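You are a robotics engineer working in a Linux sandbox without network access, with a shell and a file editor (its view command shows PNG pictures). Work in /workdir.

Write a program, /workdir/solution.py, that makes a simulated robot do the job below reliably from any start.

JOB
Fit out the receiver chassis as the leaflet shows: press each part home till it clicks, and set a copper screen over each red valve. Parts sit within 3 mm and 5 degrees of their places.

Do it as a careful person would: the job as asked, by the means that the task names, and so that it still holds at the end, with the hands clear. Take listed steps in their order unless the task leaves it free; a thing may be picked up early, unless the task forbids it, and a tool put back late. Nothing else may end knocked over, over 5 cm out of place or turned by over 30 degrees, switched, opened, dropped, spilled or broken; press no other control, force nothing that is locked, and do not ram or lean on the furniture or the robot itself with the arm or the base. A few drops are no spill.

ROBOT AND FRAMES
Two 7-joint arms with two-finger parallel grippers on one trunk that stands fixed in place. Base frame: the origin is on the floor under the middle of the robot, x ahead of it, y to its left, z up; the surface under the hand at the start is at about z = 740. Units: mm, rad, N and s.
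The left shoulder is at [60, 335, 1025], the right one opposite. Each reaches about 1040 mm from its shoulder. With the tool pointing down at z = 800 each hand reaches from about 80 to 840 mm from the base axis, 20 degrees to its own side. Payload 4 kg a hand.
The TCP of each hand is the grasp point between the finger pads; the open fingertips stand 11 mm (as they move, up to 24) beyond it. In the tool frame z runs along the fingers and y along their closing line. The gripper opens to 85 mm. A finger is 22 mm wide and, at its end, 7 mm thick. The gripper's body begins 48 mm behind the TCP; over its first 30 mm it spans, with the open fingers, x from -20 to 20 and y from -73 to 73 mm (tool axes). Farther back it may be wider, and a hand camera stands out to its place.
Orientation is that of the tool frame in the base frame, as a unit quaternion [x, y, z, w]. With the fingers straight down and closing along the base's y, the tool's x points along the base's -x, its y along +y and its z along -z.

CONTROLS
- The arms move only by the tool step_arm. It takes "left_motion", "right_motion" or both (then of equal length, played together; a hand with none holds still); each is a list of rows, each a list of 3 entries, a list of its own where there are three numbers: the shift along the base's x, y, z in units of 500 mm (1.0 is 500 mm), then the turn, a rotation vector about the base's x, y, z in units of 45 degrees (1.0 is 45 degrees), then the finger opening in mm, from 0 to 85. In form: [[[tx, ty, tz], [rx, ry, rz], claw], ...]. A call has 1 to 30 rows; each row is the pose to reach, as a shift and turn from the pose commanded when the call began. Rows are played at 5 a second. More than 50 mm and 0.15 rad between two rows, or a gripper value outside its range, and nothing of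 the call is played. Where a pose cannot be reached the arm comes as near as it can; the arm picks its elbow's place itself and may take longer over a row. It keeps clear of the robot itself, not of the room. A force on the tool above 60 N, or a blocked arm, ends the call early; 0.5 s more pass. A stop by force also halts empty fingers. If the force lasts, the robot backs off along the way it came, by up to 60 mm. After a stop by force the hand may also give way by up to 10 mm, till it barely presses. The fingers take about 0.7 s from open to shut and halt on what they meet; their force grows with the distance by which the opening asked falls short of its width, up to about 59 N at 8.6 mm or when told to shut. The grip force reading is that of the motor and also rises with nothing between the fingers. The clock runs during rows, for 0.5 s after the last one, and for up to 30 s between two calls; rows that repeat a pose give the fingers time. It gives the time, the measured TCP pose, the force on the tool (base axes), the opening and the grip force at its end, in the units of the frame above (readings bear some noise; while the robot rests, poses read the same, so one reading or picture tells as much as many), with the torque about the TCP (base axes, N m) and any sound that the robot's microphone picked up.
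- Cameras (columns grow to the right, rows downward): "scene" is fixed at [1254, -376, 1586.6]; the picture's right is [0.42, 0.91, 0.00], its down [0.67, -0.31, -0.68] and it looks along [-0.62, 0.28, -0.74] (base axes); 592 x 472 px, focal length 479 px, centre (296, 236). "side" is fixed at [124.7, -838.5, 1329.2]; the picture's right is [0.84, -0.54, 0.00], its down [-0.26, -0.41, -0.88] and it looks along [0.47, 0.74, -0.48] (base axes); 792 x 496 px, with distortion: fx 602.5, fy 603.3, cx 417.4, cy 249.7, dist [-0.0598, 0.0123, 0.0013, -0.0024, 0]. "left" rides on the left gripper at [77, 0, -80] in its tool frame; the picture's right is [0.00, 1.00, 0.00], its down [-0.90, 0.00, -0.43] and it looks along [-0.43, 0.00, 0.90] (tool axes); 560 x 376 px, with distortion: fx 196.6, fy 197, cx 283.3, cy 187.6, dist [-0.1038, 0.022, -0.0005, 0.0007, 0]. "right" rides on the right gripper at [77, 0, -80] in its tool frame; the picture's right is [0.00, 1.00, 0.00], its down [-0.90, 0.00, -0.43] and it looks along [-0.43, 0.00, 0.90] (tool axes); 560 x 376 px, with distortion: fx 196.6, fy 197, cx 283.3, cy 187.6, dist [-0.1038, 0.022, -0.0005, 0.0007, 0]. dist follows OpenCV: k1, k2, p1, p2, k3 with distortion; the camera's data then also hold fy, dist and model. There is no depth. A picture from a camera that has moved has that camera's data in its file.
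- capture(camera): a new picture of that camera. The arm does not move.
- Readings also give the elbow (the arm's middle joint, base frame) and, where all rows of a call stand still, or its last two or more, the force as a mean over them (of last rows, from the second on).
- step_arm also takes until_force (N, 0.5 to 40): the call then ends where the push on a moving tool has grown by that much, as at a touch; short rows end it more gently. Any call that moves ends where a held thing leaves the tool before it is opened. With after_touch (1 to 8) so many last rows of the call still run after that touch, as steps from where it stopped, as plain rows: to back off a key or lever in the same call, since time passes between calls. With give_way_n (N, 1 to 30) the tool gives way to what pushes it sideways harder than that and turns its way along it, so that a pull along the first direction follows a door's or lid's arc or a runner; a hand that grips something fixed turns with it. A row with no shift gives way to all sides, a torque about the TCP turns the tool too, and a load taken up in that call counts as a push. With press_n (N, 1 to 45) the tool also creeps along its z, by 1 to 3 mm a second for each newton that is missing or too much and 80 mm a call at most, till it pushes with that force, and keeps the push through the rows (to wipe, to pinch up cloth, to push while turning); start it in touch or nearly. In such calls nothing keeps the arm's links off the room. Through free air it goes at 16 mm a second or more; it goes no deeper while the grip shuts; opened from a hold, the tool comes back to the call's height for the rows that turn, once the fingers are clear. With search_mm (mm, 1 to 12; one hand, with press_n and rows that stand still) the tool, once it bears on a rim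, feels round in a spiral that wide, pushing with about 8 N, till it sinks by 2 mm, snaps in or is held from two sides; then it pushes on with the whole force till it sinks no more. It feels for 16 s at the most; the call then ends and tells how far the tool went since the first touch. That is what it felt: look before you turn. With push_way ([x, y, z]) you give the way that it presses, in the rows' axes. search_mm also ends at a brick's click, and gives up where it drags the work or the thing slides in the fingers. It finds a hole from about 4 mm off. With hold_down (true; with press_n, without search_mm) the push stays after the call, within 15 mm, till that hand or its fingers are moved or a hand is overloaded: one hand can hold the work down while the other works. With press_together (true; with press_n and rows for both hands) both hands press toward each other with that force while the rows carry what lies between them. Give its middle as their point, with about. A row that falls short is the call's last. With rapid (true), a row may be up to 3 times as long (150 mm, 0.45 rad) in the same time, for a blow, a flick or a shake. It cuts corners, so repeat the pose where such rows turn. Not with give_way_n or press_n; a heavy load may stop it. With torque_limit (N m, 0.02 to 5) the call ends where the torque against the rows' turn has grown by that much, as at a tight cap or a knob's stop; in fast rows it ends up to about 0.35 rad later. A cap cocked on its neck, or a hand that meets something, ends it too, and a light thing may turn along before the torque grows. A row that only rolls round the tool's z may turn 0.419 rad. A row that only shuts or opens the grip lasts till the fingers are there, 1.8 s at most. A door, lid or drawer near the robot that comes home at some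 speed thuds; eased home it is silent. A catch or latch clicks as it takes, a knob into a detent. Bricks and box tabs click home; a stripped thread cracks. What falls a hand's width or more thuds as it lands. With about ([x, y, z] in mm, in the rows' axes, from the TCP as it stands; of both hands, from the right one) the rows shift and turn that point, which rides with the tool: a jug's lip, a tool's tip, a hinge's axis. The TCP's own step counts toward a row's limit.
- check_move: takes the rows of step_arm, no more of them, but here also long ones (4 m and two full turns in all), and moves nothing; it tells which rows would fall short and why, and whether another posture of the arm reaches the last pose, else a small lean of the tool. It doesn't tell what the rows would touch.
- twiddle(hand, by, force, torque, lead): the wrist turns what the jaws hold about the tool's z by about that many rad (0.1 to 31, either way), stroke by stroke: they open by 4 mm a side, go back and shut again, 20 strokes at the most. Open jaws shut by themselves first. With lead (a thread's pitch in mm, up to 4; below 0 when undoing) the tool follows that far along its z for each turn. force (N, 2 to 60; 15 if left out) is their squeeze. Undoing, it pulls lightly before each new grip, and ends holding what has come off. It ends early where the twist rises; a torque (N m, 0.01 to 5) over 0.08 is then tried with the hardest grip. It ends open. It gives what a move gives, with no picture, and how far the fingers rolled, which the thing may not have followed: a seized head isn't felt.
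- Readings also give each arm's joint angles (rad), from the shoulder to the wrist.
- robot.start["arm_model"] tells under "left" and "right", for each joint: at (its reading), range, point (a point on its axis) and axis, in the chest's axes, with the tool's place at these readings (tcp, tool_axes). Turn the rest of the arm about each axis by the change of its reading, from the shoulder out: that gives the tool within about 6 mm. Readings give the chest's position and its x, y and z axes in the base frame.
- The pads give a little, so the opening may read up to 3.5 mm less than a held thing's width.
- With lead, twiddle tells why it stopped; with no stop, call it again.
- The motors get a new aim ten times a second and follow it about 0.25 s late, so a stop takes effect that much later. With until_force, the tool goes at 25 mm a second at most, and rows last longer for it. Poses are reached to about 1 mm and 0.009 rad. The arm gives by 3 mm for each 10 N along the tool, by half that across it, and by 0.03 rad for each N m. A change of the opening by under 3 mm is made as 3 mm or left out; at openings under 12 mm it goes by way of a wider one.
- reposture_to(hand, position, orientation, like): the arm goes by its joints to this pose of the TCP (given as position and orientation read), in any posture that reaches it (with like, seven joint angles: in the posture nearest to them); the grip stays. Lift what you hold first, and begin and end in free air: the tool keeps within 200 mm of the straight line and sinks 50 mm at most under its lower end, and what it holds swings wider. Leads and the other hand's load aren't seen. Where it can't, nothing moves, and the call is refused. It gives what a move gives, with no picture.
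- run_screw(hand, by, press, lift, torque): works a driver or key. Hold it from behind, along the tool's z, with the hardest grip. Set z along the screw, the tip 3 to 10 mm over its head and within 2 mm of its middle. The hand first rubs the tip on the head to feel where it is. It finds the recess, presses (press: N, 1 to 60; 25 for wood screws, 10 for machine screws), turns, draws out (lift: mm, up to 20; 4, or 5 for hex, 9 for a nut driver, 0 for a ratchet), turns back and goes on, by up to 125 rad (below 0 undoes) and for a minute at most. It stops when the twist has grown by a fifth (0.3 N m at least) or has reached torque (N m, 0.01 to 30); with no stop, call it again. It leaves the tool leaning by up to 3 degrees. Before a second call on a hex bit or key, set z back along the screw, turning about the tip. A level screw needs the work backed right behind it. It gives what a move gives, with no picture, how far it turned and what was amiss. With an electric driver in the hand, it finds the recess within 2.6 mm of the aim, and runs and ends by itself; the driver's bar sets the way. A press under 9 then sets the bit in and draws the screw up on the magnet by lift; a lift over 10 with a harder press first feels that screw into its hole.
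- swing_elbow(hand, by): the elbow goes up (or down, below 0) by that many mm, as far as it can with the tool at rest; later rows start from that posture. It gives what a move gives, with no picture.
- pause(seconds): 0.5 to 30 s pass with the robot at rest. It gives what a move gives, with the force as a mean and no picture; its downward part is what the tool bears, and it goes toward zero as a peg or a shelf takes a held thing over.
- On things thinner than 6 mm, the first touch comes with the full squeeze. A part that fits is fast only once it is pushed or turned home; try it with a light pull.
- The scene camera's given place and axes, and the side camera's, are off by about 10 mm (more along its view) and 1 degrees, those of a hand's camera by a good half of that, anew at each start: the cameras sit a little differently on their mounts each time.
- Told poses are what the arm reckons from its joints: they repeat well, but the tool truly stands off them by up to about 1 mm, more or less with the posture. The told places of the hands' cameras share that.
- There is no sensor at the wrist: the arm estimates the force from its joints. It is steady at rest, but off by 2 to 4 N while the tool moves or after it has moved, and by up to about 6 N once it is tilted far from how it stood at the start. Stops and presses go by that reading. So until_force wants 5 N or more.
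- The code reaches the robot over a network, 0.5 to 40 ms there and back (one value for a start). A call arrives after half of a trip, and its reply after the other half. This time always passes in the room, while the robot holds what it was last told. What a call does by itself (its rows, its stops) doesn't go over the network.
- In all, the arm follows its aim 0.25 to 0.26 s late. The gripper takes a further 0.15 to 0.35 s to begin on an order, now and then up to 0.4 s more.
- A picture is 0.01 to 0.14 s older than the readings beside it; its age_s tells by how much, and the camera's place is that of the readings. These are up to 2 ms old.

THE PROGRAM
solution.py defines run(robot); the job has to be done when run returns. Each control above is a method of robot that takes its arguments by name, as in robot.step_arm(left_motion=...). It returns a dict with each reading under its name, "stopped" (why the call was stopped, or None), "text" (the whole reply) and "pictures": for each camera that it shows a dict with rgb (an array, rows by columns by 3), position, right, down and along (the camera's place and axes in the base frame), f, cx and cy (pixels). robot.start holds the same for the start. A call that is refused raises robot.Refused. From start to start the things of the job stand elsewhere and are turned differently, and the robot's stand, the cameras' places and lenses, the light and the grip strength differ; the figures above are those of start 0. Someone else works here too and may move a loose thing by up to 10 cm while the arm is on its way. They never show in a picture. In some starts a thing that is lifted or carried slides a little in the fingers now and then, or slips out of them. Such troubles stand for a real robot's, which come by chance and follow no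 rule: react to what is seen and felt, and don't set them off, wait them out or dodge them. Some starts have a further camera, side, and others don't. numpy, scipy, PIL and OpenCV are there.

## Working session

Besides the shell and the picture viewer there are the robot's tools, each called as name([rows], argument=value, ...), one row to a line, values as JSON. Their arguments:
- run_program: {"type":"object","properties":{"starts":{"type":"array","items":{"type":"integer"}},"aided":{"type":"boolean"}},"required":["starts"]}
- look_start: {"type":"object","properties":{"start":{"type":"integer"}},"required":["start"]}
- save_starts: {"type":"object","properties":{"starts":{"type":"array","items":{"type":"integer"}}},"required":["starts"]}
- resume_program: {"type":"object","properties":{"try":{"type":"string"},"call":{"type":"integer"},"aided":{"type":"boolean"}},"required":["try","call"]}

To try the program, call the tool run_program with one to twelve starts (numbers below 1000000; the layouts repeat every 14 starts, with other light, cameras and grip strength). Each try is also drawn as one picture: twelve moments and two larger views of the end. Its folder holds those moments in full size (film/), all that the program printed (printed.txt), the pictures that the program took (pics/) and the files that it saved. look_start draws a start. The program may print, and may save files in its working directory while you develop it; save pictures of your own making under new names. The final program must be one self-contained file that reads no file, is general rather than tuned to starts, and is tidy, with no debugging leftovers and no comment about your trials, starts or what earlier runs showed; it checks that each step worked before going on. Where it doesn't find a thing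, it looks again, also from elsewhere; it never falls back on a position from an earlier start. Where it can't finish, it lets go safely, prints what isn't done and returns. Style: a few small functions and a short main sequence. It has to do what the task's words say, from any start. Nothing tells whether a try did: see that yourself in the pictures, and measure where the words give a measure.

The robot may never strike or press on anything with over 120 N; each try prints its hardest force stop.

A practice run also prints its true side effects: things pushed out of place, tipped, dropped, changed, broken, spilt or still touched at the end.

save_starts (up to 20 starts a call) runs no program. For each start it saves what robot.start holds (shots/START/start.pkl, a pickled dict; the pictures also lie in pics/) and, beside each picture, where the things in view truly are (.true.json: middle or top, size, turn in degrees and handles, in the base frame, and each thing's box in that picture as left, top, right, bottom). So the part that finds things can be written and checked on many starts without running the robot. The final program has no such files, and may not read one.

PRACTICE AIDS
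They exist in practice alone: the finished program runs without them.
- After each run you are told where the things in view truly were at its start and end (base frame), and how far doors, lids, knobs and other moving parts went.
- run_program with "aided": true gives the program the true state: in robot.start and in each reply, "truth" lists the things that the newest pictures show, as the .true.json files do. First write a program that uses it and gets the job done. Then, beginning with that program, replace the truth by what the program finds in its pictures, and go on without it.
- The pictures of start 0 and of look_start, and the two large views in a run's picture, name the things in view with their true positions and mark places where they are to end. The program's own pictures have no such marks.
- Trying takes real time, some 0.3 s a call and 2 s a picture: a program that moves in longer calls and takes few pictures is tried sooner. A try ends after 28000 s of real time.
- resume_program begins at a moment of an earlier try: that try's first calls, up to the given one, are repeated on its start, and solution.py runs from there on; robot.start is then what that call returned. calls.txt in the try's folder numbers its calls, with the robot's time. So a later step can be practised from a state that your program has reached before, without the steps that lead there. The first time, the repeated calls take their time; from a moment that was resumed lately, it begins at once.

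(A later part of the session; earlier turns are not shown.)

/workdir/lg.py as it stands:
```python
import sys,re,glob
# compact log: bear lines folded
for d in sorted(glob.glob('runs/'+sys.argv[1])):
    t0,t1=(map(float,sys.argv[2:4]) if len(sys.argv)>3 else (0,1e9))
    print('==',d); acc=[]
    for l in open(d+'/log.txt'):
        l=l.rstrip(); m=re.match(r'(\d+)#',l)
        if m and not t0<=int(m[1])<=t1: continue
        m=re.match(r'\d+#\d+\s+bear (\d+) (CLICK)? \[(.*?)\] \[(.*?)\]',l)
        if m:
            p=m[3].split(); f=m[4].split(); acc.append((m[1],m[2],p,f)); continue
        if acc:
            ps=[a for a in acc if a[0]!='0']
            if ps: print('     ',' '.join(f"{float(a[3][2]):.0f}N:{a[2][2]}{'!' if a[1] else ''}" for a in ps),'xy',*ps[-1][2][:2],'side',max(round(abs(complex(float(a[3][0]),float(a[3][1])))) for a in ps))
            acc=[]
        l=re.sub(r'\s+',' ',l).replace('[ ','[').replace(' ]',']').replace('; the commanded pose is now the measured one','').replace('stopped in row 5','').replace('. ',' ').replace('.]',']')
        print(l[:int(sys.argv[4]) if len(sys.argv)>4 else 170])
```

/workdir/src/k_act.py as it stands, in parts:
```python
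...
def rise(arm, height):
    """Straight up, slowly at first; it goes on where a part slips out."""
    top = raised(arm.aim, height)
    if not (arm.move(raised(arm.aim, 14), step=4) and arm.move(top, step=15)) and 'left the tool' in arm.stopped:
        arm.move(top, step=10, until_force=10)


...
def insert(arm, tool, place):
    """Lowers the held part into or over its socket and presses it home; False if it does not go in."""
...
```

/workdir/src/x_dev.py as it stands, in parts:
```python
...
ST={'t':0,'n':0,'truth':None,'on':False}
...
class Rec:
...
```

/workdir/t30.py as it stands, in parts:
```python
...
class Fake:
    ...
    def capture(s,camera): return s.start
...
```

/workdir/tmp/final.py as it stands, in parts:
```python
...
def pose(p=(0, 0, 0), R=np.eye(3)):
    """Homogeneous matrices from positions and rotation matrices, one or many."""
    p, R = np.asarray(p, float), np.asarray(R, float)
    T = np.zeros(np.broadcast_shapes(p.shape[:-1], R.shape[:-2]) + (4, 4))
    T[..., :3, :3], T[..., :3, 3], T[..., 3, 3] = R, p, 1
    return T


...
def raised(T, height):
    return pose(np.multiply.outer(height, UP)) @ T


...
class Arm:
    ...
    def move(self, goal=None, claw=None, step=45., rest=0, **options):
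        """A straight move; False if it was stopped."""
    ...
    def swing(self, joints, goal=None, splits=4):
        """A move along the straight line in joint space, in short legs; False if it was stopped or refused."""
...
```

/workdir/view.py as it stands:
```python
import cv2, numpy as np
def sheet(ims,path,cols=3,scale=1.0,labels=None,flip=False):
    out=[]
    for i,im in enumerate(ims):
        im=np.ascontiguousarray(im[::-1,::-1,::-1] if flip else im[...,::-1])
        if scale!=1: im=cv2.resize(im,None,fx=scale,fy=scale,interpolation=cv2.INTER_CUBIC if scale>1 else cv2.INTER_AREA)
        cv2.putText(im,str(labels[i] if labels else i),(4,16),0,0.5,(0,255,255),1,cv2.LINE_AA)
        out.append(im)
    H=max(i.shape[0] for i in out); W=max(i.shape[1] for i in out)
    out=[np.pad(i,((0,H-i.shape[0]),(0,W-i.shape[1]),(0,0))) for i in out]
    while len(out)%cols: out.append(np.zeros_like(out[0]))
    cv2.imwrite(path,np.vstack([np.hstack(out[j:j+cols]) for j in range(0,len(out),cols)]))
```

View /workdir/runs/013_start122/film.png

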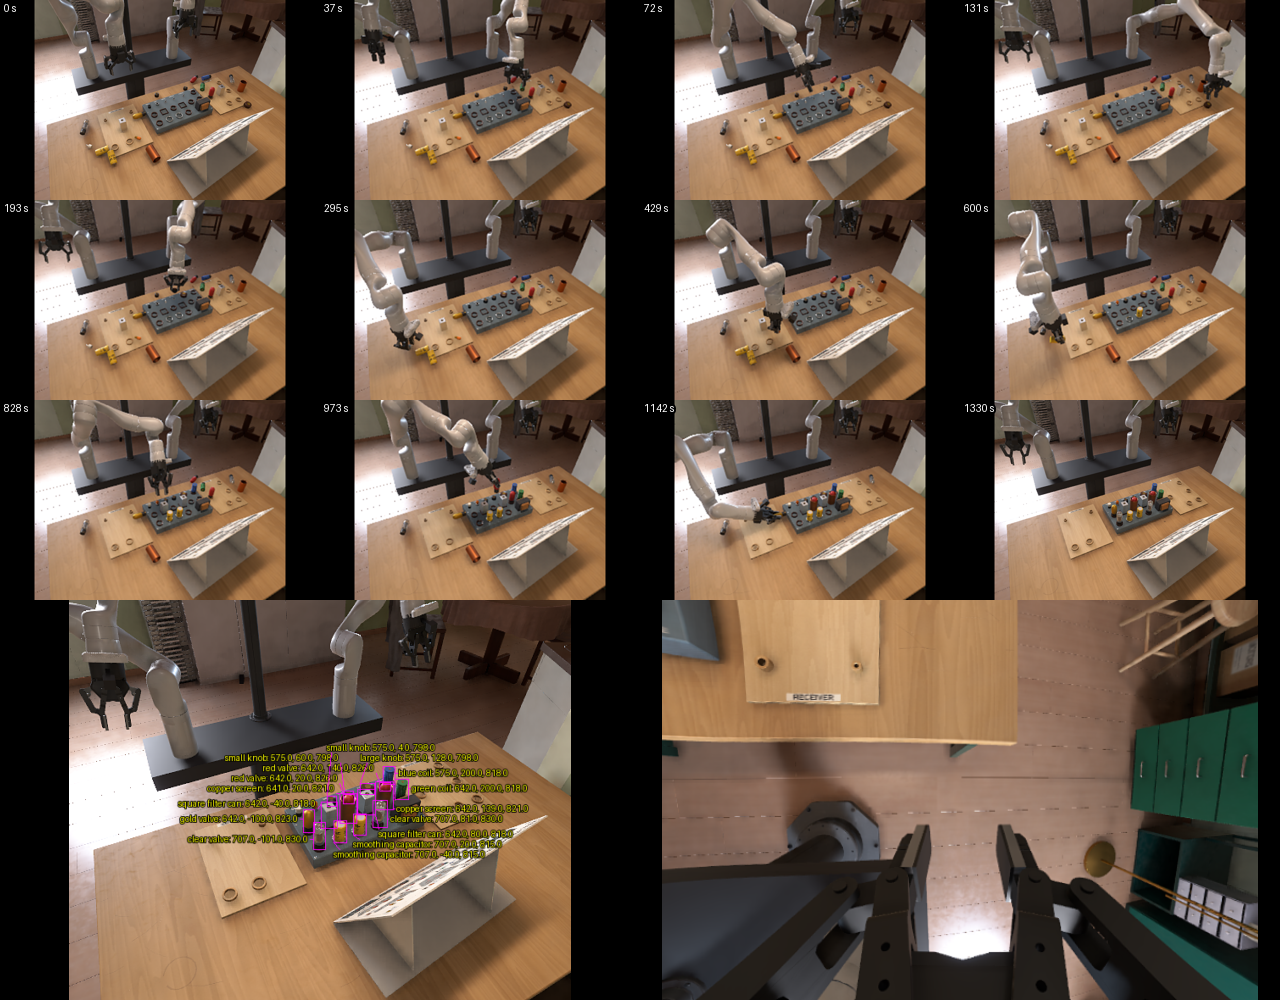

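```bash
cd /workdir; grep -n "^5[12][0-9]#" runs/013_start122/log.txt | cut -c1-200; python lg.py '013_start125' 0 3000 130 | grep -v " chassis \| width \| down "
```

```text
70:510#223     bear 12  [-0.8 -0.5  9.6] [-1.3 -0.4  7.1] [-1.  -0.9  5.3] [ 0.1 -0.5 -0.3]
71:511#224     bear 12  [-1.  -0.4  9.3] [-2.3 -0.8 12.2] [-1.5 -1.1  1.6] [-0.  -1.  -0.3]
72:512#225     bear 0  [-1.8 -0.6  8.7] [ 1.1 -2.2 -0.7] [-1.  -0.4  9.3] [ 0.2 -0.2  0.2]
73:515#226   search  [-2.7 -0.9 -0.4] [ 1.6 -2.2  0.1] stopped in row 5 (right hand): it sank and bears again, or is held from two sides; the commanded pose is now the measured one
74:516#227     bear 42  [-0.1  0.1 -0.8] [0.4 0.1 6.7] [-1.1 -0.6 -5.4] [-0.3 -2.  -0.3]
75:517#228     bear 42  [-0.3 -0.  -1.1] [-1.   0.1 14.3] [ -2.1  -1.3 -10.4] [-0.1 -2.7 -0.2]
76:518#229     bear 42  [-0.5 -0.  -1.4] [-1.7 -0.1 20.9] [ -3.1  -1.9 -15.4] [-0.2 -3.3 -0.3]
77:519#230     bear 42  [-0.8 -0.  -1.7] [-0.7 -0.4 26.3] [ -4.1  -2.5 -20.4] [-0.1 -3.8 -0.3]
78:520#231     bear 42  [-0.9  0.1 -1.9] [-1.8 -0.2 34.2] [ -4.8  -3.2 -25.4] [-0.1 -4.2 -0.3]
79:521#232     bear 42  [-2.   0.4 -4.1] [-1.4 -0.1 40. ] [ -5.7  -3.8 -30.4] [-0.1 -4.7 -0.5]
80:522#233     bear 0 CLICK [-1.4  0.4 -3.3] [ 1.6 -4.   1.2] [-2.   0.4 -4.1] [-0.  -0.2 -0.3]
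81:527#237   chassis [-2.5 -1.3 -0. ] 2.97 60 101
82:527#237   seat 1 tilt [-3.5 -1.8] q 0.59 
83:527#237 capacitor right fit [ 720.8 -407.6  759.5] axis [1.  9.8 1.6] angle -30.00 [-12.    0.   40.7] 2.51
== runs/013_start125
91#51 calibrated 11 0.36 [-0.5 -10 -0.1 -0 -6 1 1 0 0.2 1.3 -3.4 -1 3.4 0.5 -0.3 -0 -0.5 3.3 -2.3 0.6 0.4 0.4 0.9 2 0.7 1.7 2.1 -0
91#51 explored [640.5 99 784] -0.09 [1, -1] True missing [] [8 9.1 7.4 8.3 7.2 6.1 8.4 9.1 8.3 7.3 6.1 7.1 7 8.8 8.5 8.3 7.8 7.7]
91#51 large knob left fit [572.9 433.2 758.9] axis [0 0 10] angle 0.00 [2.5 0 27.6] 1.54
136#59 close [1.1 1.3 0.1] 0.01 q 0.87 0.83 | true [-0.1 0.5 0] tilt 0
      12N:1.9 20N:1.8 27N:1.7 31N:0.3! xy -0.1 -0.3 side 2
163#77 seat 1 tilt [2 1] q 0.68 | true [1.3 0.9 0] tilt 0
163#77 small knob left fit [439.3 531.7 750.9] axis [0 0 10] angle 0.00 [-2.5 0 29.1] 1.36
176#83 close [-1 -0.7 0.1] 0.00 q 0.92 0.90 | true [1.7 1.9 0] tilt 0
      7N:1.4 12N:1.2 18N:0.2! xy 0. 0.2 side 3
202#101 seat 1 tilt [-0.7 3.7] q 0.77 | true [1.4 0.9 0] tilt 0
202#101 small knob right fit [764.2 -334.3 759] axis [-0 0 10] angle -15.00 [-1.2 0 30.7] 1.97
228#113 close [1 -1.3 -0] 0.00 q 0.87 0.94 | true [0.8 0.6 0] tilt 0
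      5N:1.5 11N:1.4 17N:0.3! xy -0.2 0.1 side 2
253#129 seat 1 tilt [3 0.6] q 0.79 | true [1.5 1.1 0] tilt 0
253#129 fuse right fit [669.7 -342.8 757] axis [-2.5 -9.7 0] angle -30.00 [-14.8 0 39.8] 3.23
268#137 close [-0.4 -0.8 -0] 1.72 q 0.82 0.81
      8N:15.4 12N:15.3 xy -0.5 0.5 side 1
300#152 search [-4.6 3.4 5.7] [0 0.6 -0.9]  (right hand): it sank and bears again, or is held from two sides
      8N:5.6 16N:5.5 23N:5.3 29N:5. 36N:4.8 30N:-2.5! xy 0.4 -0.8 side 3
311#163 seat 1 tilt [1.6 -0.6] q 0.40
311#163 lamp right detour [577.8 -268.1 756] axis [10 0.9 0] angle 90.00 [-22.1 0 21.5] 6.95
339#169 close [0.2 -1.3 -0] 0.21 q 0.77 0.66
376#187 near: lamp [602.9 -308.7 756] [-10 -0.4 0] 0.77
376#187 looked 3 missing []
376#187 lamp right fit [602.9 -308.7 756] axis [-10 -0.4 0] angle -60.00 [-21.3 0 26.3] 5.51
417#193 close [-0.1 0.3 0] 0.33 q 0.74 0.74
      7N:2. 10N:1.7 14N:1.3 20N:0.9 26N:0.5 32N:-0.8! xy -1.7 0.5 side 3
450#213 seat 1 tilt [0.9 0.9] q 0.47
450#213 capacitor right fit [773.4 -271.1 762.9] axis [-6.8 -7.3 0] angle -30.00 [-9.5 0 40.7] 0.50
474#223 close [-0.1 -0.1 0] 0.54 q 0.69 0.85 | true [2.7 0.2 0] tilt 89
      5N:7.7 3N:1.5 9N:1.3 10N:1.3 13N:1.2 17N:1. 22N:0.7 26N:0.5 30N:-0.9! xy -2. -0.7 side 4
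511#248 seat 1 tilt [-0.6 -0.1] q 0.44 | true [1.5 1.1 0.2] tilt 0
511#248 capacitor right detour [486.4 -286.7 763] axis [9.7 -2.4 0] angle -90.00 [-16.4 0 15] 3.63
522#254 close [-1.6 0.2 -0] 0.60 q 0.83 0.80 | true [2.2 0.5 0] tilt 89
557#272 near: capacitor [603.7 -425.9 755] [-9.8 1.8 0] 0.77 | true [1.3 -0.1 0] tilt 90
557#272 looked 3 missing []
557#272 capacitor right fit [603.7 -425.9 755] axis [-9.8 1.8 0] angle -60.00 [-15.7 0 42] 2.13
566#277 close [-0.6 0.6 -0] 0.04 q 0.82 0.88 | true [1.9 -0.7 0] tilt 90
      7N:4.5 10N:4.4 14N:4.5 19N:4.4 24N:4. 28N:3.1! xy -0.8 -0.5 side 3
630#312 seat 1 tilt [-1 -1.4] q 0.57 | true [1.6 1.1 0.2] tilt 0
630#312 square can right fit [637.5 -243.4 781.3] axis [-0 0 10] angle 15.00 [-1.1 0 57.9] 0.07
648#317 close [-0.2 -2.3 -0.1] 0.00 q 0.67 0.53 | true [0.6 -0.4 0.7] tilt 0
      -0N:1.3 5N:1.1 11N:1. 12N:1. 17N:0.8 21N:-0.3! xy -1.4 0.4 side 4
678#338 seat 1 tilt [0.2 -0.1] q 0.82 | true [1.4 1 0.8] tilt 0
678#338 square can left fit [637 437.3 781.4] axis [-0 -0 10] angle 0.00 [-2.5 0 38.7] 0.30
699#348 close [0 -1.4 -0.1] 0.01 q 0.71 0.69 | true [0.9 3.2 0.7] tilt 0
      8N:1.7 12N:1.7 17N:1.6 23N:1.4 24N:0.5! xy -0.5 -0.2 side 6
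729#367 seat 1 tilt [-2.1 0.4] q 0.80 | true [1.6 1 0.8] tilt 0
729#367 blue coil left fit [663 570.8 757.1] axis [7.1 -7 1.2] angle 60.00 [-13.2 0 33.5] 3.17
740#373 close [-0.4 1.4 2.4] 3.86 q 0.86 0.90 | true [0.4 -0.2 -1.5] tilt 80
      2N:4.5 6N:1.7 13N:1.6 22N:1.3 31N:0.4! xy -0.2 -2.2 side 5
772#394 seat 1 tilt [0.5 -0.7] q 0.76 | true [1.2 0.9 0] tilt 0
772#394 green coil left detour [586.7 504.3 762.9] axis [3 9.5 -0] angle 60.00 [-15.7 0 33.5] 3.51
790#400 close [-0 -1.9 0.2] 0.27 q 0.87 0.79 | true [1.3 2.7 -0.1] tilt 90
823#422 near: green coil [545.5 608.3 774] [-0 -0 10] 0.68 | true [0.5 0.7 0] tilt 0
823#422 looked 3 missing []
823#422 green coil left fit [545.5 608.3 774] axis [-0 -0 10] angle 0.00 [-2.5 0 50.4] 0.00
833#427 close [0 -1.4 0] 0.01 q 0.79 0.70 | true [0.5 2 -0] tilt 0
      10N:1.5 13N:1.5 18N:1.4 25N:1.2 30N:-0.! xy 0.4 0.1 side 3
862#446 seat 1 tilt [-0.4 0.1] q 0.77 | true [1.2 1 0] tilt 0
862#446 red valve left fit [644.1 362.9 790.1] axis [-0 0 10] angle 0.00 [2.5 0 64.8] 0.00
873#451 close [-0.9 1.2 -0] 0.00 q 0.81 0.82 | true [1.9 -0.1 -0] tilt 0
      6N:7. 12N:5.4 16N:4.2 16N:0.5! xy -0.5 0.3 side 4
900#470 seat 1 tilt [-0.5 0.6] q 0.77 | true [1.3 1 0] tilt 0
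900#470 red valve right fit [503.3 331.3 763.4] axis [-6.6 -7.6 -0] angle -30.00 [-6.9 0 66.6] 0.85
923#482 close [-2.1 -0.7 -0] 0.53 q 0.91 0.90 | true [3.8 2.4 -0.4] tilt 91
      6N:7.2 8N:6. 12N:5.2 10N:0.5! xy -0.7 -1.5 side 4
960#502 seat 1 tilt [1 1.1] q 0.74 | true [1.5 1 0] tilt 1
960#502 copper screen right fit [576.5 -140.2 784.9] axis [-0 -0 10] angle 30.00 [-6.3 0 69.5] 0.27
983#508 close [0.2 -1 -7.9] 0.01 q 0.61 0.49 | true [2.4 0.2 8] tilt 0
983#508 MISHAP the part is not where it was
990#516 near: copper screen [577.6 -139.5 785] [0 0 10] 0.67 | true [1.4 -1.5 0] tilt 0
990#516 looked 3 missing []
990#516 copper screen right fit [577.6 -139.5 785] axis [0 0 10] angle -30.00 [-1.3 0 69.5] 0.29
1007#522 close [-0.4 -2.4 -0] 0.01 q 0.85 0.81 | true [1.7 1 0] tilt 0
      8N:0.2 11N:0.2 13N:0.2 xy -0.6 -0.3 side 2
1039#540 seat 1 tilt [-0.1 -0.8] q 0.38 | true [1.3 1 0] tilt 0
1039#540 copper screen left fit [770.4 348.6 785] axis [0 0 10] angle -15.00 [1.7 0 61.8] 0.37
1065#550 close [1.7 1.5 0.1] 0.01 q 0.82 0.68 | true [-1 -0.1 -0.1] tilt 0
      8N:-0.1 12N:0. xy 0.4 -0.3 side 1
1094#566 seat 1 tilt [0.6 0.3] q 0.39 | true [1.5 1 0] tilt 0
1094#566 gold valve left fit [746.6 -206.6 763.5] axis [-9.6 2.7 0] angle -30.00 [-9.4 0 51.6] 1.71
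1111#571 close [0.8 -1.2 0] 0.38 q 0.90 0.83 | true [1.6 0.8 0.5] tilt 90
1120#577 REFUSED reposture_to it found no way there; nothing moved [0.609, 1.225, -0.504, 1.119, 2.044, 0.754, -1.962] [0.6, 1.0, 
      4N:7.6 12N:5.9 8N:1.1! xy 1.2 0.5 side 4
1175#601 seat 1 tilt [3.2 1] q 0.65 | true [1.7 1 0] tilt 0
1183#607 seat 4 tilt [0.9 0.2] q 0.59 | true [1.7 1 0] tilt 0
1183#607 clear valve left fit [493.9 445.9 763.4] axis [7 -7.2 -0] angle 45.00 [-14.3 0 72.8] 1.81
1196#615 close [-1 2.3 0] 0.21 q 0.60 0.70 | true [2.2 -1.2 0.5] tilt 90
      6N:6.7 9N:4.8 12N:3.9 10N:0.6! xy -0.9 1.7 side 5
1228#635 seat 1 tilt [-0.3 1.6] q 0.73 | true [1.4 2.1 0] tilt 2
1228#635 clear valve right detour [801.5 -39.4 755.5] axis [3.8 9.3 0] angle -105.00 [-18 0 39.8] 3.96
1248#643 close [0.8 0 0] 1.10 q 0.75 0.85 | true [0.8 -0.6 -0.5] tilt 90
1283#662 near: clear valve [618.2 -215.7 763.5] [-9.9 -1.7 -0] 0.75 | true [2.8 -0.3 0.5] tilt 90
1283#662 looked 3 missing []
1283#662 clear valve left fit [618.2 -215.7 763.5] axis [-9.9 -1.7 -0] angle -45.00 [-14.3 0 67.8] 1.84
1307#674 close [0.1 -0.8 0] 0.58 q 0.75 0.76 | true [2.7 0.6 0.5] tilt 90
1316#679 STOP step_arm stopped in row 4 (left hand): the held thing left the tool [0.909, 1.285, -0.473, 0.834, 1.368, 1.187, -1.8
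1317#680 MISHAP the part slipped
1339#695 looked 3 missing []
1339#695 clear valve left fit [615 -215.9 763.8] axis [-9.8 -2 0] angle 45.00 [-11.8 0 67.8] 1.94
1361#707 close [2.1 0.3 -0.2] 2.74 q 0.56 0.67 | true [-0.2 0.6 0.4] tilt 90
      6N:7.5 9N:5.9 13N:5.2 13N:1.! xy -0.5 -0.8 side 6
1394#727 seat 1 tilt [0 -0.5] q 0.77 | true [1.7 1.1 0] tilt 0
1401#729 done []
```

```bash
cd /workdir; cat rv2.py; cat rv.py | head -50; export OMP_NUM_THREADS=1 OPENBLAS_NUM_THREADS=1; python rv2.py '013_start12[25]' seat fuse,lamp
```

```text
from rv import *
# python rv2.py 'GLOB' tags [kinds] [cols]
ims=[];lab=[]
for d in sorted(glob.glob('runs/'+sys.argv[1])):
    R=Run(d[5:])
    for f in R.F:
        if f['tag'] in sys.argv[2].split(',') and (len(sys.argv)<4 or any(k in f['kind'] for k in sys.argv[3].split(','))):
            for r in f['views'][-2:]:
                ims.append(draw(R.view(r,False),BY[f['kind']],f['T'],size=170,others=[f['nominal']] if 'nominal' in f else [f['seat']] if 'seat' in f else [])); lab.append(f"{d[-3:]} {f['t']:.0f}")
sheet(ims[:64],'tmp/a.png',min(8,len(ims)),labels=lab)
import sys; sys.path.insert(0,'/workdir/src')
from k_act import *
import pickle,glob
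from view import sheet
np.set_printoptions(suppress=True,precision=1,linewidth=200)
BY={k.name:k for k in KINDS}
def stream(p):
    out=[]
    with open(p,'rb') as f:
        while True:
            try: out.append(pickle.load(f))
            except Exception: return out
class Run:
    def __init__(s,name):
        s.dir=glob.glob(f'/workdir/runs/{name}')[0]; s.F=stream(s.dir+'/fits.pkl'); s.P=stream(s.dir+'/pics.pkl')
    def view(s,rec,cl=True):
        n,T,tool,op,hand,wood=rec; v=View(s.P[n][0]); v.pose,v.tool,v.opening,v.hand=T,tool,op,hand; v.truth=s.P[n][1]; mask_gripper(v)
        return classify(v,wood) if cl else v
    def scene(s):
        f=s.F[0]; S=Scene(f['T']); S.trays,S.leaflet,S.table=f['scene']; S.parts=[Part(BY[n],T) for n,T in f['parts']]; return S
def draw(v,kind,T,size=200,others=(),mm=None):
    c=point(T,kind.middle); u=v.project(c); w=min(int((mm or kind.length*1.3+30)*197/norm(v.eye-c)),375)|1; s=size/w
    im=cv2.resize(cv2.getRectSubPix(np.float32(v.rgb*(1+0.5*(v.clear[...,None]==0)*np.float32([1,0,1]))),(w,w),tuple(map(float,u))),(size,size),interpolation=cv2.INTER_CUBIC)
    im=(np.clip(im/255,0,1)**.8*255).astype(np.uint8)
    for P,col in [(o,(255,80,80)) for o in others]+[(T,(0,255,255))]:
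        for p in outline(kind,P,v)[1]:
            q=((p-u)*s+(size-1)/2).round().astype(int)
            if 0<=q.min() and q.max()<size: im[q[1],q[0]]=col
    return im
if __name__=='__main__':
    R=Run(sys.argv[1]); tags=sys.argv[2].split(','); t0,t1=(map(float,sys.argv[3:5]) if len(sys.argv)>3 else (0,1e9)); ims=[];lab=[]
    for f in R.F:
        if f['tag'] in tags and t0<=f['t']<=t1:
            for r in f['views']:
                ims.append(draw(R.view(r,False),BY[f['kind']],f['T'],others=[f['nominal']] if 'nominal' in f else [f['seat']] if 'seat' in f else [])); lab.append(f"{f['t']:.0f} {f['tag']}")
    sheet(ims,'tmp/a.png',min(8,len(ims)),labels=lab)
```

```bash
cd /workdir; python lg.py '013_start123' 0 1000 170 | grep -v " chassis " | head -120
```

```text
== runs/013_start123
89#47 calibrated 11 0.32 [6.7 0.2 -0.2 -6.4 1.2 -2.6 0.3 -0.3 0.7 1.4 0.7 -0.6 0.7 0.5 -1.7 0.1 -2.8 -2.2 15.7 -0 0 0.2 -0.1 0.4 -0.5 0 2.2 -0.5 0]
89#47 explored [641.7 49.2 784] -0.10 [1, -1] True missing [] [7.8 7.2 7.6 7.8 8.2 5.9 6.8 9.1 8.1 7 6.4 6.7 6.2 9.3 8.8 8.7 6.4 8.2]
89#47 large knob left fit [496.9 550.6 751] axis [-0 -0 10] angle 0.00 [-2.5 0 27.6] 1.53
132#54 close [-0.2 0.1 -0] 0.00 q 0.96 0.97 | true [0.2 0.4 -0] tilt 0
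138#57 width 40.9 [0.4 0 -0.1] [-1.9 -1 -0.8]
150#63 down [0.2 0.4 1.6] [0 -1.8 -1.8] [-1.2 0.8 1] 40.9
      6N:1.5 12N:1.4 19N:0.3! xy 0.1 0.4 side 1
159#71 seat 1 tilt [0.3 0.7] q 0.87 | true [0.2 0.7 0] tilt 0
159#71 small knob left fit [492.9 212.3 751.1] axis [0 -0 10] angle 0.00 [-2.5 0 29.1] 1.33
174#76 close [-0.2 0.1 -0.1] 0.00 q 0.90 0.95 | true [0.3 -0.3 -0] tilt 0
180#79 width 27.1 [0.1 -0.2 -0.3] [-0.3 -0.1 0.8]
191#85 down [-0.2 -0.2 1] [0.6 -0.2 1.8] [-0.9 -0.4 -0.6] 27.1
      9N:0.9 13N:0.9 20N:0.8 24N:0.6 32N:-0.4! xy -0.7 0.2 side 4
202#95 seat 1 tilt [-1 0.4] q 0.83 | true [0.3 0.7 0] tilt 0
202#95 small knob left fit [463 -79.9 751.1] axis [0 0 10] angle 0.00 [-2.5 0 29.1] 1.33
216#100 close [-0.2 -0.7 -0.1] 0.00 q 0.89 0.86 | true [1.2 0.5 -0] tilt 0
222#103 width 28.1 [0.2 -0.4 -0.2] [-0.2 -0.2 0.7]
231#108 down [0.4 -0.3 1.3] [-0.5 -0.2 2.5] [-1.3 -0.4 -0.4] 28.1
      9N:1.1 13N:1.1 18N:1. 24N:0.9 31N:0.3! xy -0.4 0.1 side 1
241#118 seat 1 tilt [-0.5 -0.8] q 0.82 | true [0.4 0.9 0] tilt 0
241#118 fuse right detour [698.8 -374 757] axis [-9.9 -1.7 0] angle -90.00 [-22.1 0 28.5] 5.20
281#128 close [0 -0.2 -0.1] 1.03 q 0.68 0.85
287#131 width 17.5 [0.2 -0.4 0.6] [-0.5 1.8 1.6]
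299#137 STOP step_arm stopped in row 3 (right hand): the held thing left the tool [0.431, 0.908, -0.623, 1.328, 0.55, 1.08, -1.716] [0.442, 0.939, -0.6, 1.346, 0.562, 1.0
299#137 HEARD thud, thud
299#137 down [-0.2 -0.4 36] [0.2 1.3 -0.1] [0.1 1.1 0.5] 5.6
299#138 HEARD thud
301#139 HEARD thud, thud
309#147 looked 3 missing ['fuse']
331#161 everywhere; missing []
331#161 capacitor right detour [481.4 -202.2 763] axis [8.7 -4.9 -0] angle -45.00 [-14.4 0 36.9] 2.57
366#167 close [0.2 -0.5 -0] 0.24 q 0.83 0.83 | true [0.4 0.7 0] tilt 90
372#170 width 29.0 [0.2 -0.2 0.1] [0.8 2.1 2.9]
387#178 down [0.2 -0.5 3.1] [-0.8 1.8 2.3] [-0.3 0.8 -2.8] 29.0
402#191 near: capacitor [590.6 -507.8 770.7] [-0 0 10] 0.82 | true [0.4 -0.2 0.3] tilt 0
402#191 looked 3 missing []
402#191 fuse right detour [481.9 -253.8 756.7] axis [-1.7 -7.7 -6.2] angle -90.00 [-22.1 0 16] 6.44
414#196 close [-0.1 1.3 0.2] 4.73 q 0.43 0.60
419#199 width 4.3 [-0.1 -0.7 0.2] [0.7 1.7 2.1]
421#200 MISHAP the fingers did not close on the part
429#208 near: square can [627.9 -275.8 781.3] [0 -0 10] 0.62 | true [-0.9 0.8 0.7] tilt 0
429#208 near: fuse [481.8 -253.2 756.9] [-1.8 -7.6 -6.3] 0.50
429#208 looked 3 missing []
429#208 fuse right detour [481.8 -253.2 756.9] axis [-1.8 -7.6 -6.3] angle -90.00 [-22.1 0 16] 6.55
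446#213 close [0.1 0.8 0.3] 5.78 q 0.48 0.62
452#216 width 5.0 [0.2 -0.6 0] [0.4 1.2 1.6]
454#217 MISHAP the fingers did not close on the part
462#225 near: square can [627.9 -276 781.3] [0 -0 10] 0.68 | true [-0.9 1 0.7] tilt 0
462#225 near: fuse [481.8 -252.8 757] [-1.5 -7.5 -6.5] 0.54
462#225 looked 3 missing []
462#225 fuse right detour [481.8 -252.8 757] axis [-1.5 -7.5 -6.5] angle -90.00 [-22.1 0 21] 7.67
498#230 close [1 0.5 0.2] 1.09 q 0.35 0.58
504#233 width 5.3 [-1 1 2.3] [-1.7 0.9 5.3]
506#234 MISHAP the fingers did not close on the part
516#243 near: gold valve [501.4 -132.4 755.5] [-7.6 6.5 0] 0.84 | true [0.6 0.4 0.5] tilt 90
516#243 near: square can [635.1 -277.1 781.3] [0 -0 10] 0.64 | true [-1.1 1.1 0.7] tilt 0
516#243 looked 3 missing ['fuse']
547#258 everywhere; missing ['fuse']
589#275 everywhere; missing ['fuse']
618#284 everywhere; missing ['fuse']
642#295 everywhere; missing ['fuse']
642#295 NO MOVE fuse []
670#310 everywhere; missing ['fuse']
710#327 everywhere; missing ['fuse']
737#336 everywhere; missing ['fuse']
764#347 everywhere; missing []
764#347 fuse right detour [489 -294.1 749] axis [-2.3 -9.7 -0] angle -90.00 [-22.1 0 26] 7.31
787#352 close [-0.2 -2.3 -0] 0.78 q 0.46 0.57
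793#355 width 4.3 [-0.1 0.8 0.9] [-1.1 2.8 0.8]
795#356 MISHAP the fingers did not close on the part
805#365 near: square can [638.4 -276 781.3] [0 -0 10] 0.64 | true [-1.4 0 0.7] tilt 0
805#365 near: fuse [491.7 -265.8 749] [-1.4 -9.9 0] 0.60
805#365 looked 3 missing []
805#365 fuse right detour [491.7 -265.8 749] axis [-1.4 -9.9 0] angle -90.00 [-22.1 0 16] 8.42
824#370 close [-0.5 -0.4 0] 0.64 q 0.44 0.42
830#373 width 4.3 [-0.2 0.8 0.9] [-1.9 1.7 3.7]
832#374 MISHAP the fingers did not close on the part
842#383 near: square can [638.8 -276.7 781.3] [-0 -0 10] 0.63 | true [-0.8 0.7 0.7] tilt 0
842#383 near: fuse [492.2 -269.6 749] [-1 -10 -0] 0.61
842#383 looked 3 missing []
842#383 lamp right fit [570.2 -427.2 748] axis [-5 8.7 0] angle -60.00 [-21.3 0 28.8] 5.24
883#388 close [0.6 0.6 0] 2.10 q 0.81 0.75
889#391 width 15.8 [-0.1 -0.6 -0.2] [-0.8 3.8 -0.6]
902#397 down [-0.1 0 2.5] [0.7 0.9 0.1] [0.8 1.1 0.9] 15.8
      8N:2.3 12N:1.9 19N:1.2 25N:-0.2! xy -0.2 -1. side 4
937#419 seat 1 tilt [-0 6.3] q 0.53
937#419 capacitor right fit [590.5 -508 770.8] axis [-0 0 10] angle 15.00 [-3.7 0 43.1] 0.07
957#424 close [0.4 0.2 -0] 0.00 q 0.77 0.72 | true [0 -0.2 0.3] tilt 0
963#427 width 29.7 [-0.1 -0.5 0.4] [-1.5 2.6 -1]
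974#432 down [0.1 0.2 1.8] [-0.9 0.4 4.1] [-0.7 2.4 1] 29.7
      10N:1.7 12N:1.7 18N:1.4 20N:0.3! xy 0.2 0.3 side 2
983#441 seat 1 tilt [-0.5 0.2] q 0.85 | true [0.4 0.9 0.2] tilt 0
983#441 capacitor right detour [587.9 -271.3 763] axis [3.8 9.3 -0] angle -105.00 [-18.1 0 3.8] 3.63
994#447 close [-0.3 -0.3 0] 0.25 q 0.87 0.88 | true [1.4 0.6 0] tilt 90
```

View /workdir/tmp/a.png

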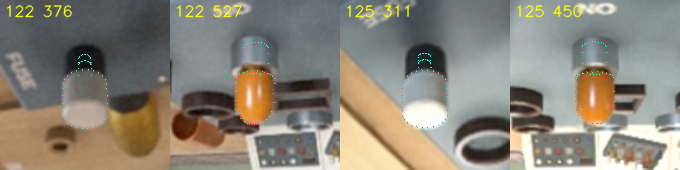

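```bash
cd /workdir; python lg.py '013_start123' 990 2800 200 | grep -v " chassis \|everywhere\| down \|seat 1\| width \|N:" | head -90; cat runs/013_start123/calls.txt | sed -n '130,142p' | cut -c1-260
```

```text
== runs/013_start123
994#447 close [-0.3 -0.3 0] 0.25 q 0.87 0.88 | true [1.4 0.6 0] tilt 90
1004#452 STOP step_arm  (right hand): the held thing left the tool [-0.199, 0.756, -0.175, 1.693, -0.225, 0.627, -1.712] [-0.183, 0.63, -0.15, 1.635, -0.225, 0.805, -1.749] [0]
1005#453 MISHAP the part slipped
1026#466 near: capacitor [554.5 -302.3 763] [4.9 8.7 0] 0.80 | true [0.5 0.3 -0] tilt 90
1026#466 near: square can [637.8 -276.4 781.3] [0 -0 10] 0.66 | true [0.2 0.4 0.7] tilt 0
1026#466 near: fuse [494.1 -246 757] [-2.2 -9.7 0] 0.50
1026#466 looked 3 missing []
1026#466 capacitor right fit [554.5 -302.3 763] axis [4.9 8.7 0] angle -60.00 [-15.7 0 32] 3.73
1046#471 close [0.4 -0.2 -0] 0.10 q 0.89 0.90 | true [0.1 0.5 0] tilt 90
1056#477 STOP reposture_to stopped (right hand): the held thing left the tool [0.218, 0.92, -0.113, 1.243, 0.44, 1.408, -2.564] [0.234, 0.721, -0.089, 1.539, 0.429, 1.401, -2.553] [0.22, 0.59, -0.11, 
1056#477 MISHAP the hand did not get there
1058#478 HEARD thud
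1089#493 near: fuse [492 -269.4 749] [-1.2 -9.9 -0] 0.63
1089#493 looked 3 missing ['capacitor']
1201#545 NO MOVE capacitor []
1304#597 NO MOVE capacitor []
1304#597 square can right fit [637.1 -276.4 781.5] axis [-0 -0 10] angle 15.00 [-3.6 0 62.9] 0.07
1325#603 close [0.5 0.6 -0.2] 0.01 q 0.76 0.80 | true [0.4 -0.2 0.7] tilt 0
1355#623 square can left fit [626.7 373.8 781.5] axis [-0 -0 10] angle 15.00 [-1.1 0 52.9] 0.37
1377#633 close [0.4 1 -0.2] 0.00 q 0.76 0.87 | true [-0 0.2 0.7] tilt 0
1408#655 blue coil left fit [791.2 507 754.9] axis [-10 -0.5 0] angle -30.00 [-12 0 42.2] 1.81
1426#663 close [-0.4 0.1 0] 0.07 q 0.82 0.90 | true [1.2 0.9 0.1] tilt 90
1467#685 green coil left detour [798.8 156.5 754.9] axis [1.9 9.8 0] angle 75.00 [-18.1 0 57.7] 5.49
1481#691 close [0.2 0.8 0] 0.46 q 0.80 0.80 | true [0 -0.2 0.1] tilt 90
1491#698 REFUSED reposture_to it found no way there; nothing moved [0.023, 1.159, -0.478, 0.288, 0.19, 1.447, -1.494] [-0.39, 0.97, -0.85, 1.09, 0.73, 1.21, 0.29]
1522#715 near: green coil [577.1 381.9 762.9] [-9.9 -1.1 -0] 0.81 | true [-0.1 0.1 0.1] tilt 90
1522#715 looked 3 missing ['capacitor']
1522#715 green coil left fit [577.1 381.9 762.9] axis [-9.9 -1.1 -0] angle 60.00 [-15.7 0 53.5] 2.98
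1536#721 close [-1 -0.6 0] 0.48 q 0.76 0.83 | true [0.9 0.7 0] tilt 90
1568#739 red valve left fit [626.9 299.1 790] axis [-0 -0 10] angle 0.00 [2.5 0 64.8] 0.00
1584#747 close [-0.7 0.2 -0] 0.00 q 0.78 0.80 | true [0.8 0.8 0] tilt 0
1610#765 red valve left detour [767.3 383.5 763.4] axis [1.2 -9.9 -0] angle -105.00 [-18 0 34.8] 3.52
1620#770 close [0.4 -0.1 0] 0.24 q 0.92 0.91 | true [0.3 1.6 0.6] tilt 90
1651#789 near: red valve [550.3 614 755.4] [-8.6 -5.1 0] 0.91 | true [0.7 -0 -0.4] tilt 90
1651#789 looked 3 missing ['capacitor']
1651#789 red valve left fit [550.3 614 755.4] axis [-8.6 -5.1 0] angle -60.00 [-15.6 0 62.9] 2.03
1663#794 close [-0.3 -0.2 -0] 0.64 q 0.90 0.93 | true [0.9 0.2 -0.4] tilt 90
1698#814 copper screen left fit [698 325.2 785] axis [0 0 10] angle 0.00 [-0 0 67.6] 0.00
1718#820 close [-0.6 -0.3 0] 0.01 q 0.80 0.85 | true [0.6 1.1 0] tilt 0
1744#836 copper screen right fit [816.4 -112.4 777] axis [0 -0 10] angle -30.00 [-8.8 0 64.5] 0.57
1766#844 close [0.7 -0.1 0] 0.01 q 0.82 0.83 | true [-0.1 0.5 -0] tilt 0
1793#860 gold valve right fit [501.2 -132 755.6] axis [-7.6 6.5 -0] angle 45.00 [-14.3 0 47.8] 1.53
1805#866 close [1.3 -0.4 -0] 0.19 q 0.70 0.61 | true [-0.5 0.4 0.5] tilt 90
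1837#886 clear valve right detour [822.7 -154.4 755.4] axis [-9.3 3.7 -0] angle -60.00 [-15.6 0 57.9] 3.38
1860#893 close [-0.8 -3 0.1] 0.61 q 0.83 0.74 | true [1 0.4 0.5] tilt 90
1902#918 near: clear valve [620.6 -250.8 794] [0 0 10] 0.50 | true [0.4 -0.2 -0] tilt 0
1902#918 looked 3 missing ['capacitor', 'fuse']
1902#918 clear valve right fit [620.6 -250.8 794] axis [0 0 10] angle -30.00 [0.6 0 61.6] 0.27
1931#924 close [1.4 -0.4 -0] 0.02 q 0.64 0.59 | true [-1 0.2 0] tilt 0
1962#942 clear valve left detour [605.4 536.2 755.4] axis [9.8 2.1 0] angle 90.00 [-13.8 0 46] 3.50
1982#952 close [0.2 -0.1 0] 0.01 q 0.69 0.73 | true [-0.6 -0.1 -0.5] tilt 90
2016#970 near: clear valve [564.1 573.7 755.5] [-4.1 -9.1 -0] 0.74 | true [-0.1 0.3 0.5] tilt 90
2016#970 looked 3 missing ['capacitor', 'fuse']
2016#970 clear valve left fit [564.1 573.7 755.5] axis [-4.1 -9.1 -0] angle -45.00 [-14.3 0 67.8] 1.70
2038#978 close [-0.7 -0.2 -0] 0.96 q 0.86 0.85 | true [0.5 0.5 0.6] tilt 90
2143#1036 fuse right fit [492.1 -270.2 757] axis [0.4 -10 0] angle -30.00 [-14.8 0 39.8] 3.24
2166#1043 close [-0.4 -0.1 -0] 6.47 q 0.52 0.57
2174#1047 MISHAP the fingers did not close on the part
2185#1056 near: fuse [491.9 -261.6 749.8] [-2.5 -9.6 0.9] 0.56
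2185#1056 looked 3 missing ['capacitor']
2185#1056 fuse right detour [491.9 -261.6 749.8] axis [-2.5 -9.6 0.9] angle 90.00 [-22.1 0 23.5] 6.56
2212#1062 close [0.4 0.2 -0.8] 5.38 q 0.41 0.43
2221#1066 MISHAP the fingers did not close on the part
2232#1075 near: fuse [492.7 -267.8 757.6] [-0.9 -6.5 7.6] 0.61
2232#1075 looked 3 missing ['capacitor']
2232#1075 fuse right fit [492.7 -267.8 757.6] axis [-0.9 -6.5 7.6] angle 15.00 [1.1 0 39.8] 0.82
2258#1081 close [-0.3 -0.1 -0.6] 2.80 q 0.54 0.62
2266#1085 MISHAP the fingers did not close on the part
2276#1094 near: fuse [492.5 -266 749] [-1.6 -9.9 0] 0.57
2276#1094 looked 3 missing ['capacitor']
2276#1094 fuse right detour [492.5 -266 749] axis [-1.6 -9.9 0] angle -90.00 [-22.1 0 18.5] 7.41
2295#1099 close [-0.1 0.3 -0] 1.04 q 0.41 0.38
2303#1103 MISHAP the fingers did not close on the part
2313#1112 near: fuse [494.1 -305.2 755.4] [0 -4.3 9] 0.57
2313#1112 looked 3 missing ['capacitor']
2313#1112 fuse right fit [494.1 -305.2 755.4] axis [0 -4.3 9] angle 15.00 [1.1 0 42.3] 1.19
2331#1117 close [2 3.1 8.3] 25.64 q 0.31 0.66
2339#1121 MISHAP the fingers did not close on the part
2347#1129 near: fuse [494.2 -274.8 757] [-0.7 -10 0] 0.57
2347#1129 looked 3 missing ['capacitor']
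2347#1129 fuse right fit [494.2 -274.8 757] axis [-0.7 -10 0] angle -30.00 [-14.8 0 42.3] 5.10
2385#1134 close [-0.3 -0.9 -0] 3.56 q 0.48 0.62
2393#1138 MISHAP the fingers did not close on the part
2403#1147 near: fuse [494 -272.4 757] [-0.5 -10 0] 0.57
2403#1147 looked 3 missing ['capacitor']
2403#1147 fuse right detour [494 -272.4 757] axis [-0.5 -10 0] angle -90.00 [-22.1 0 23.5] 5.34
2437#1152 close [-0.1 -0 0] 0.35 q 0.46 0.43
2445#1156 MISHAP the fingers did not close on the part
2455#1165 near: fuse [494.3 -244.5 749] [-1.5 -9.9 0] 0.59
130 285.1 s step_arm
131 287.2 s step_arm
132 288.5 s step_arm
133 289.9 s step_arm
134 290.9 s reposture_to
135 296.4 s reposture_to
136 297.3 s reposture_to
137 298.6 s step_arm
138 299.4 s step_arm
139 300.9 s step_arm
140 302.2 s step_arm
141 303.5 s step_arm
142 305.8 s reposture_to
```

```bash
cd /workdir; grep -l "left the tool" runs/*/log.txt; grep -h -B3 -A6 "left the tool" runs/0{09,10,11,12}*/log.txt 2>/dev/null | cut -c1-190 | head -80; ls runs | tr '\n' ' '
```

```text
runs/009_start1/log.txt
runs/009_start105/log.txt
runs/011_start113/log.txt
runs/012_start117/log.txt
runs/012_start118/log.txt
runs/013_start123/log.txt
runs/013_start125/log.txt
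404#205 lamp right fit [484.5  22.5 748.6] axis [-10.    0.3  -0. ] angle 45.00 [-19.9   0.   33.9] 3.86
425#214   close [-2.9 -0.8  1.9] 1.77 0.69
430#217   width 15.6 [ 0.   0.2 -0.2]
432#218 STOP step_arm stopped in row 4 (right hand): the held thing left the tool; the commanded pose is now the measured one
432#218   MISHAP the part slipped out
434#219 HEARD thud, thud, thud, thud
466#238 everywhere; missing ['lamp']
497#255 everywhere; missing ['lamp']
522#266 everywhere; missing ['lamp']
546#278 everywhere; missing ['lamp']
--
1567#827   close [ 0.4  0.6 -0.1] 0.42 0.60
1572#830   width 41.5 [0.7 1.  1.5]
1575#833   held [-1.   1.   7.5] tilt [ 0.6 -0.9] 0.00 0.00
1577#834 STOP reposture_to stopped (right hand): the held thing left the tool; the commanded pose is now the measured one
1577#834 HEARD thud
1586#837   MISHAP the part slipped out
1617#856 everywhere; missing ['copper screen']
1645#873 everywhere; missing []
1645#873 copper screen right fit [1034.9 -363.2  767.9] axis [-9.   3.8 -2. ] angle -45.00 [-11.   0.  66.] 2.37
1664#881   close [ 8.6  1.7 -6. ] 11.71 0.68
--
734#398 square can left fit [517.8 686.2 773.3] axis [ 0.  0. 10.] angle 0.00 [-2.5  0.  43.7] 0.04
744#403   close [-0.9 -1.  -0. ] 0.01 q 0.73 0.71 | true [ 1.1 -0.2  0.7] tilt 0
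749#406   width 31.8 [-0.1  0.   0. ] [-1.   1.7  4.1]
756#410 STOP reposture_to stopped (left hand): the held thing left the tool; the commanded pose is now the measured one [-0.944, 0.815, -0.567, 1.271, 0.485, 1.117, -0.326] [-0.058, 0.84, -0
756#410   MISHAP the hand did not get there
765#418   near: square can [612.7 286.8 773.3] [ 0.  0. 10.] 0.80 | true [ 0.3 13.2  5.7] tilt 25
765#418   looked 3 missing ['square can']
765#418 square can left fit [612.7 286.8 773.3] axis [ 0.  0. 10.] angle 15.00 [ 1.4  0.  62.9] 0.10
781#423   close [ 1.4 -2.4 -0. ] 0.00 q 0.59 0.44 | true [-1.1 15.5  5.7] tilt 25
786#425   blocked [ 0.8 -0.9  5.5] [-0.6  0.3  3.4]
--
329#166 clear valve right fit [ 592.8 -475.5  755.5] axis [-9.6  2.7  0. ] angle 60.00 [-15.6   0.   62.9] 2.06
343#171   close [-3.7 -0.2 -0.1] 0.07 q 0.57 0.47 | true [ 2.9 -0.3  0.6] tilt 90
349#174   width 30.4 [-0.4  0.  -0.5] [-0.1  2.1 -0.4]
352#176 STOP step_arm stopped in row 4 (right hand): the held thing left the tool; the commanded pose is now the measured one [-0.946, 1.042, -1.066, 2.077, 1.95, 0.813, 1.534] [-0.979, 0.93
352#176   MISHAP the part cannot be carried on
385#193   chassis [ 0.2 -0.1  0. ] 0.28 978 994
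398#201   near: clear valve [ 587.4 -475.   755.5] [-9.7  2.5  0. ] 0.74 | true [-1.4 -0.   0.5] tilt 90
398#201   looked 3 missing []
398#201 clear valve right fit [ 587.4 -475.   755.5] axis [-9.7  2.5  0. ] angle 60.00 [-15.6   0.   67.9] 2.27
411#206   close [-3.9 -0.  -0.1] 0.10 q 0.54 0.45 | true [ 2.4 -0.   0.6] tilt 90
--
208#98     bear 42  [-1.8 -3.1 -3.6] [-3.1 -3.9 39.5] [ -7.   -3.9 -28.6] [ 2.2 -1.9  0.1]
208#99     bear 42 CLICK [-2.4 -5.3 -7.7] [-4.5 -6.6 40.9] [ -7.6  -4.2 -30.9] [ 2.2 -2.   0. ]
210#100     bear 0 CLICK [ -3.5 -11.   -5.8] [-7.3 -8.7  9.6] [-2.4 -5.3 -7.7] [-0.2 -0.1  0.3]
213#102 STOP step_arm stopped in row 4 (right hand): the held thing left the tool; the commanded pose is now the measured one [-0.122, 0.979, -0.14, 1.878, -1.59, 0.895, -0.326] [-0.12, 0.95
213#103   chassis [ 7.6  2.1 -0. ] 8.94 30 26
213#103   seat [0. 0. 0.] tilt [0.8 0.3] q 0.01 
213#103 square can right fit [ 628.1 -271.6  781.6] axis [-0.  0. 10.] angle -15.00 [-1.1  0.  52.9] 0.07
224#109   close [-2.4  0.5 -0.3] 0.00 q 0.40 0.28 | true [2.2 0.1 0.7] tilt 0
224#109   MISHAP the part is not where it was
234#118   near: square can [ 628.2 -271.2  781.3] [ 0.  0. 10.] 0.69 | true [-0.2  0.2  0.7] tilt 0
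003_start0 004_start0 005_start0 006_start0 006_start14 006_start28 006_start42 007_start0 007_start14 007_start28 007_start42 007_start56 007_start70 007_start84 007_start98 008_start100 008_start101 008_start102 008_start103 008_start104 008_start105 008_start106 008_start107 008_start108 008_start109 008_start110 008_start111 009_start0 009_start1 009_start105 010_start0 010_start14 010_start28 010_start42 011_start112 011_start113 011_start114 011_start115 012_start116 012_start117 012_start118 012_start119 012_start120 012_start121 013_start122 013_start123 013_start124 013_start125 # Notes
```

```bash
cd /workdir; cp solution.py tmp/stub.py; cat > solution.py <<'EOF'
import os
os.environ['OMP_NUM_THREADS']=os.environ['OPENBLAS_NUM_THREADS']='1'
import sys; sys.path.insert(0,'/workdir/src')
from k_act import *
import x_dev
CLAW=5.
def run(robot):
    r=x_dev.Rec(robot)
    if 'right' not in robot.start.get('pictures',{}):
        robot.start['pictures']=robot.capture(camera='right')['pictures']
    arm=Arm(r,'right')
    def say(t): print(t,x_dev.ST['t'],arm.pose[:3,3],arm.width,r.last['right_finger_force'],r.last.get('heard'),(arm.stopped or '')[:70])
    arm.move(claw=CLAW,rest=4); say('closed')
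    rise(arm,60); say('up')
    arm.swing(np.array([0.431, 0.908, -0.623, 1.328, 0.55, 1.08, -1.716])); say('swung')
    if not arm.stopped:
        arm.move(raised(arm.aim,-45),step=10,until_force=8); say('down')
    for k in range(3):
        r.capture(camera='right'); r.capture(camera='scene')
        print(r.pause(seconds=0.5).get('heard'))
EOF
```

```text
(no output)
```

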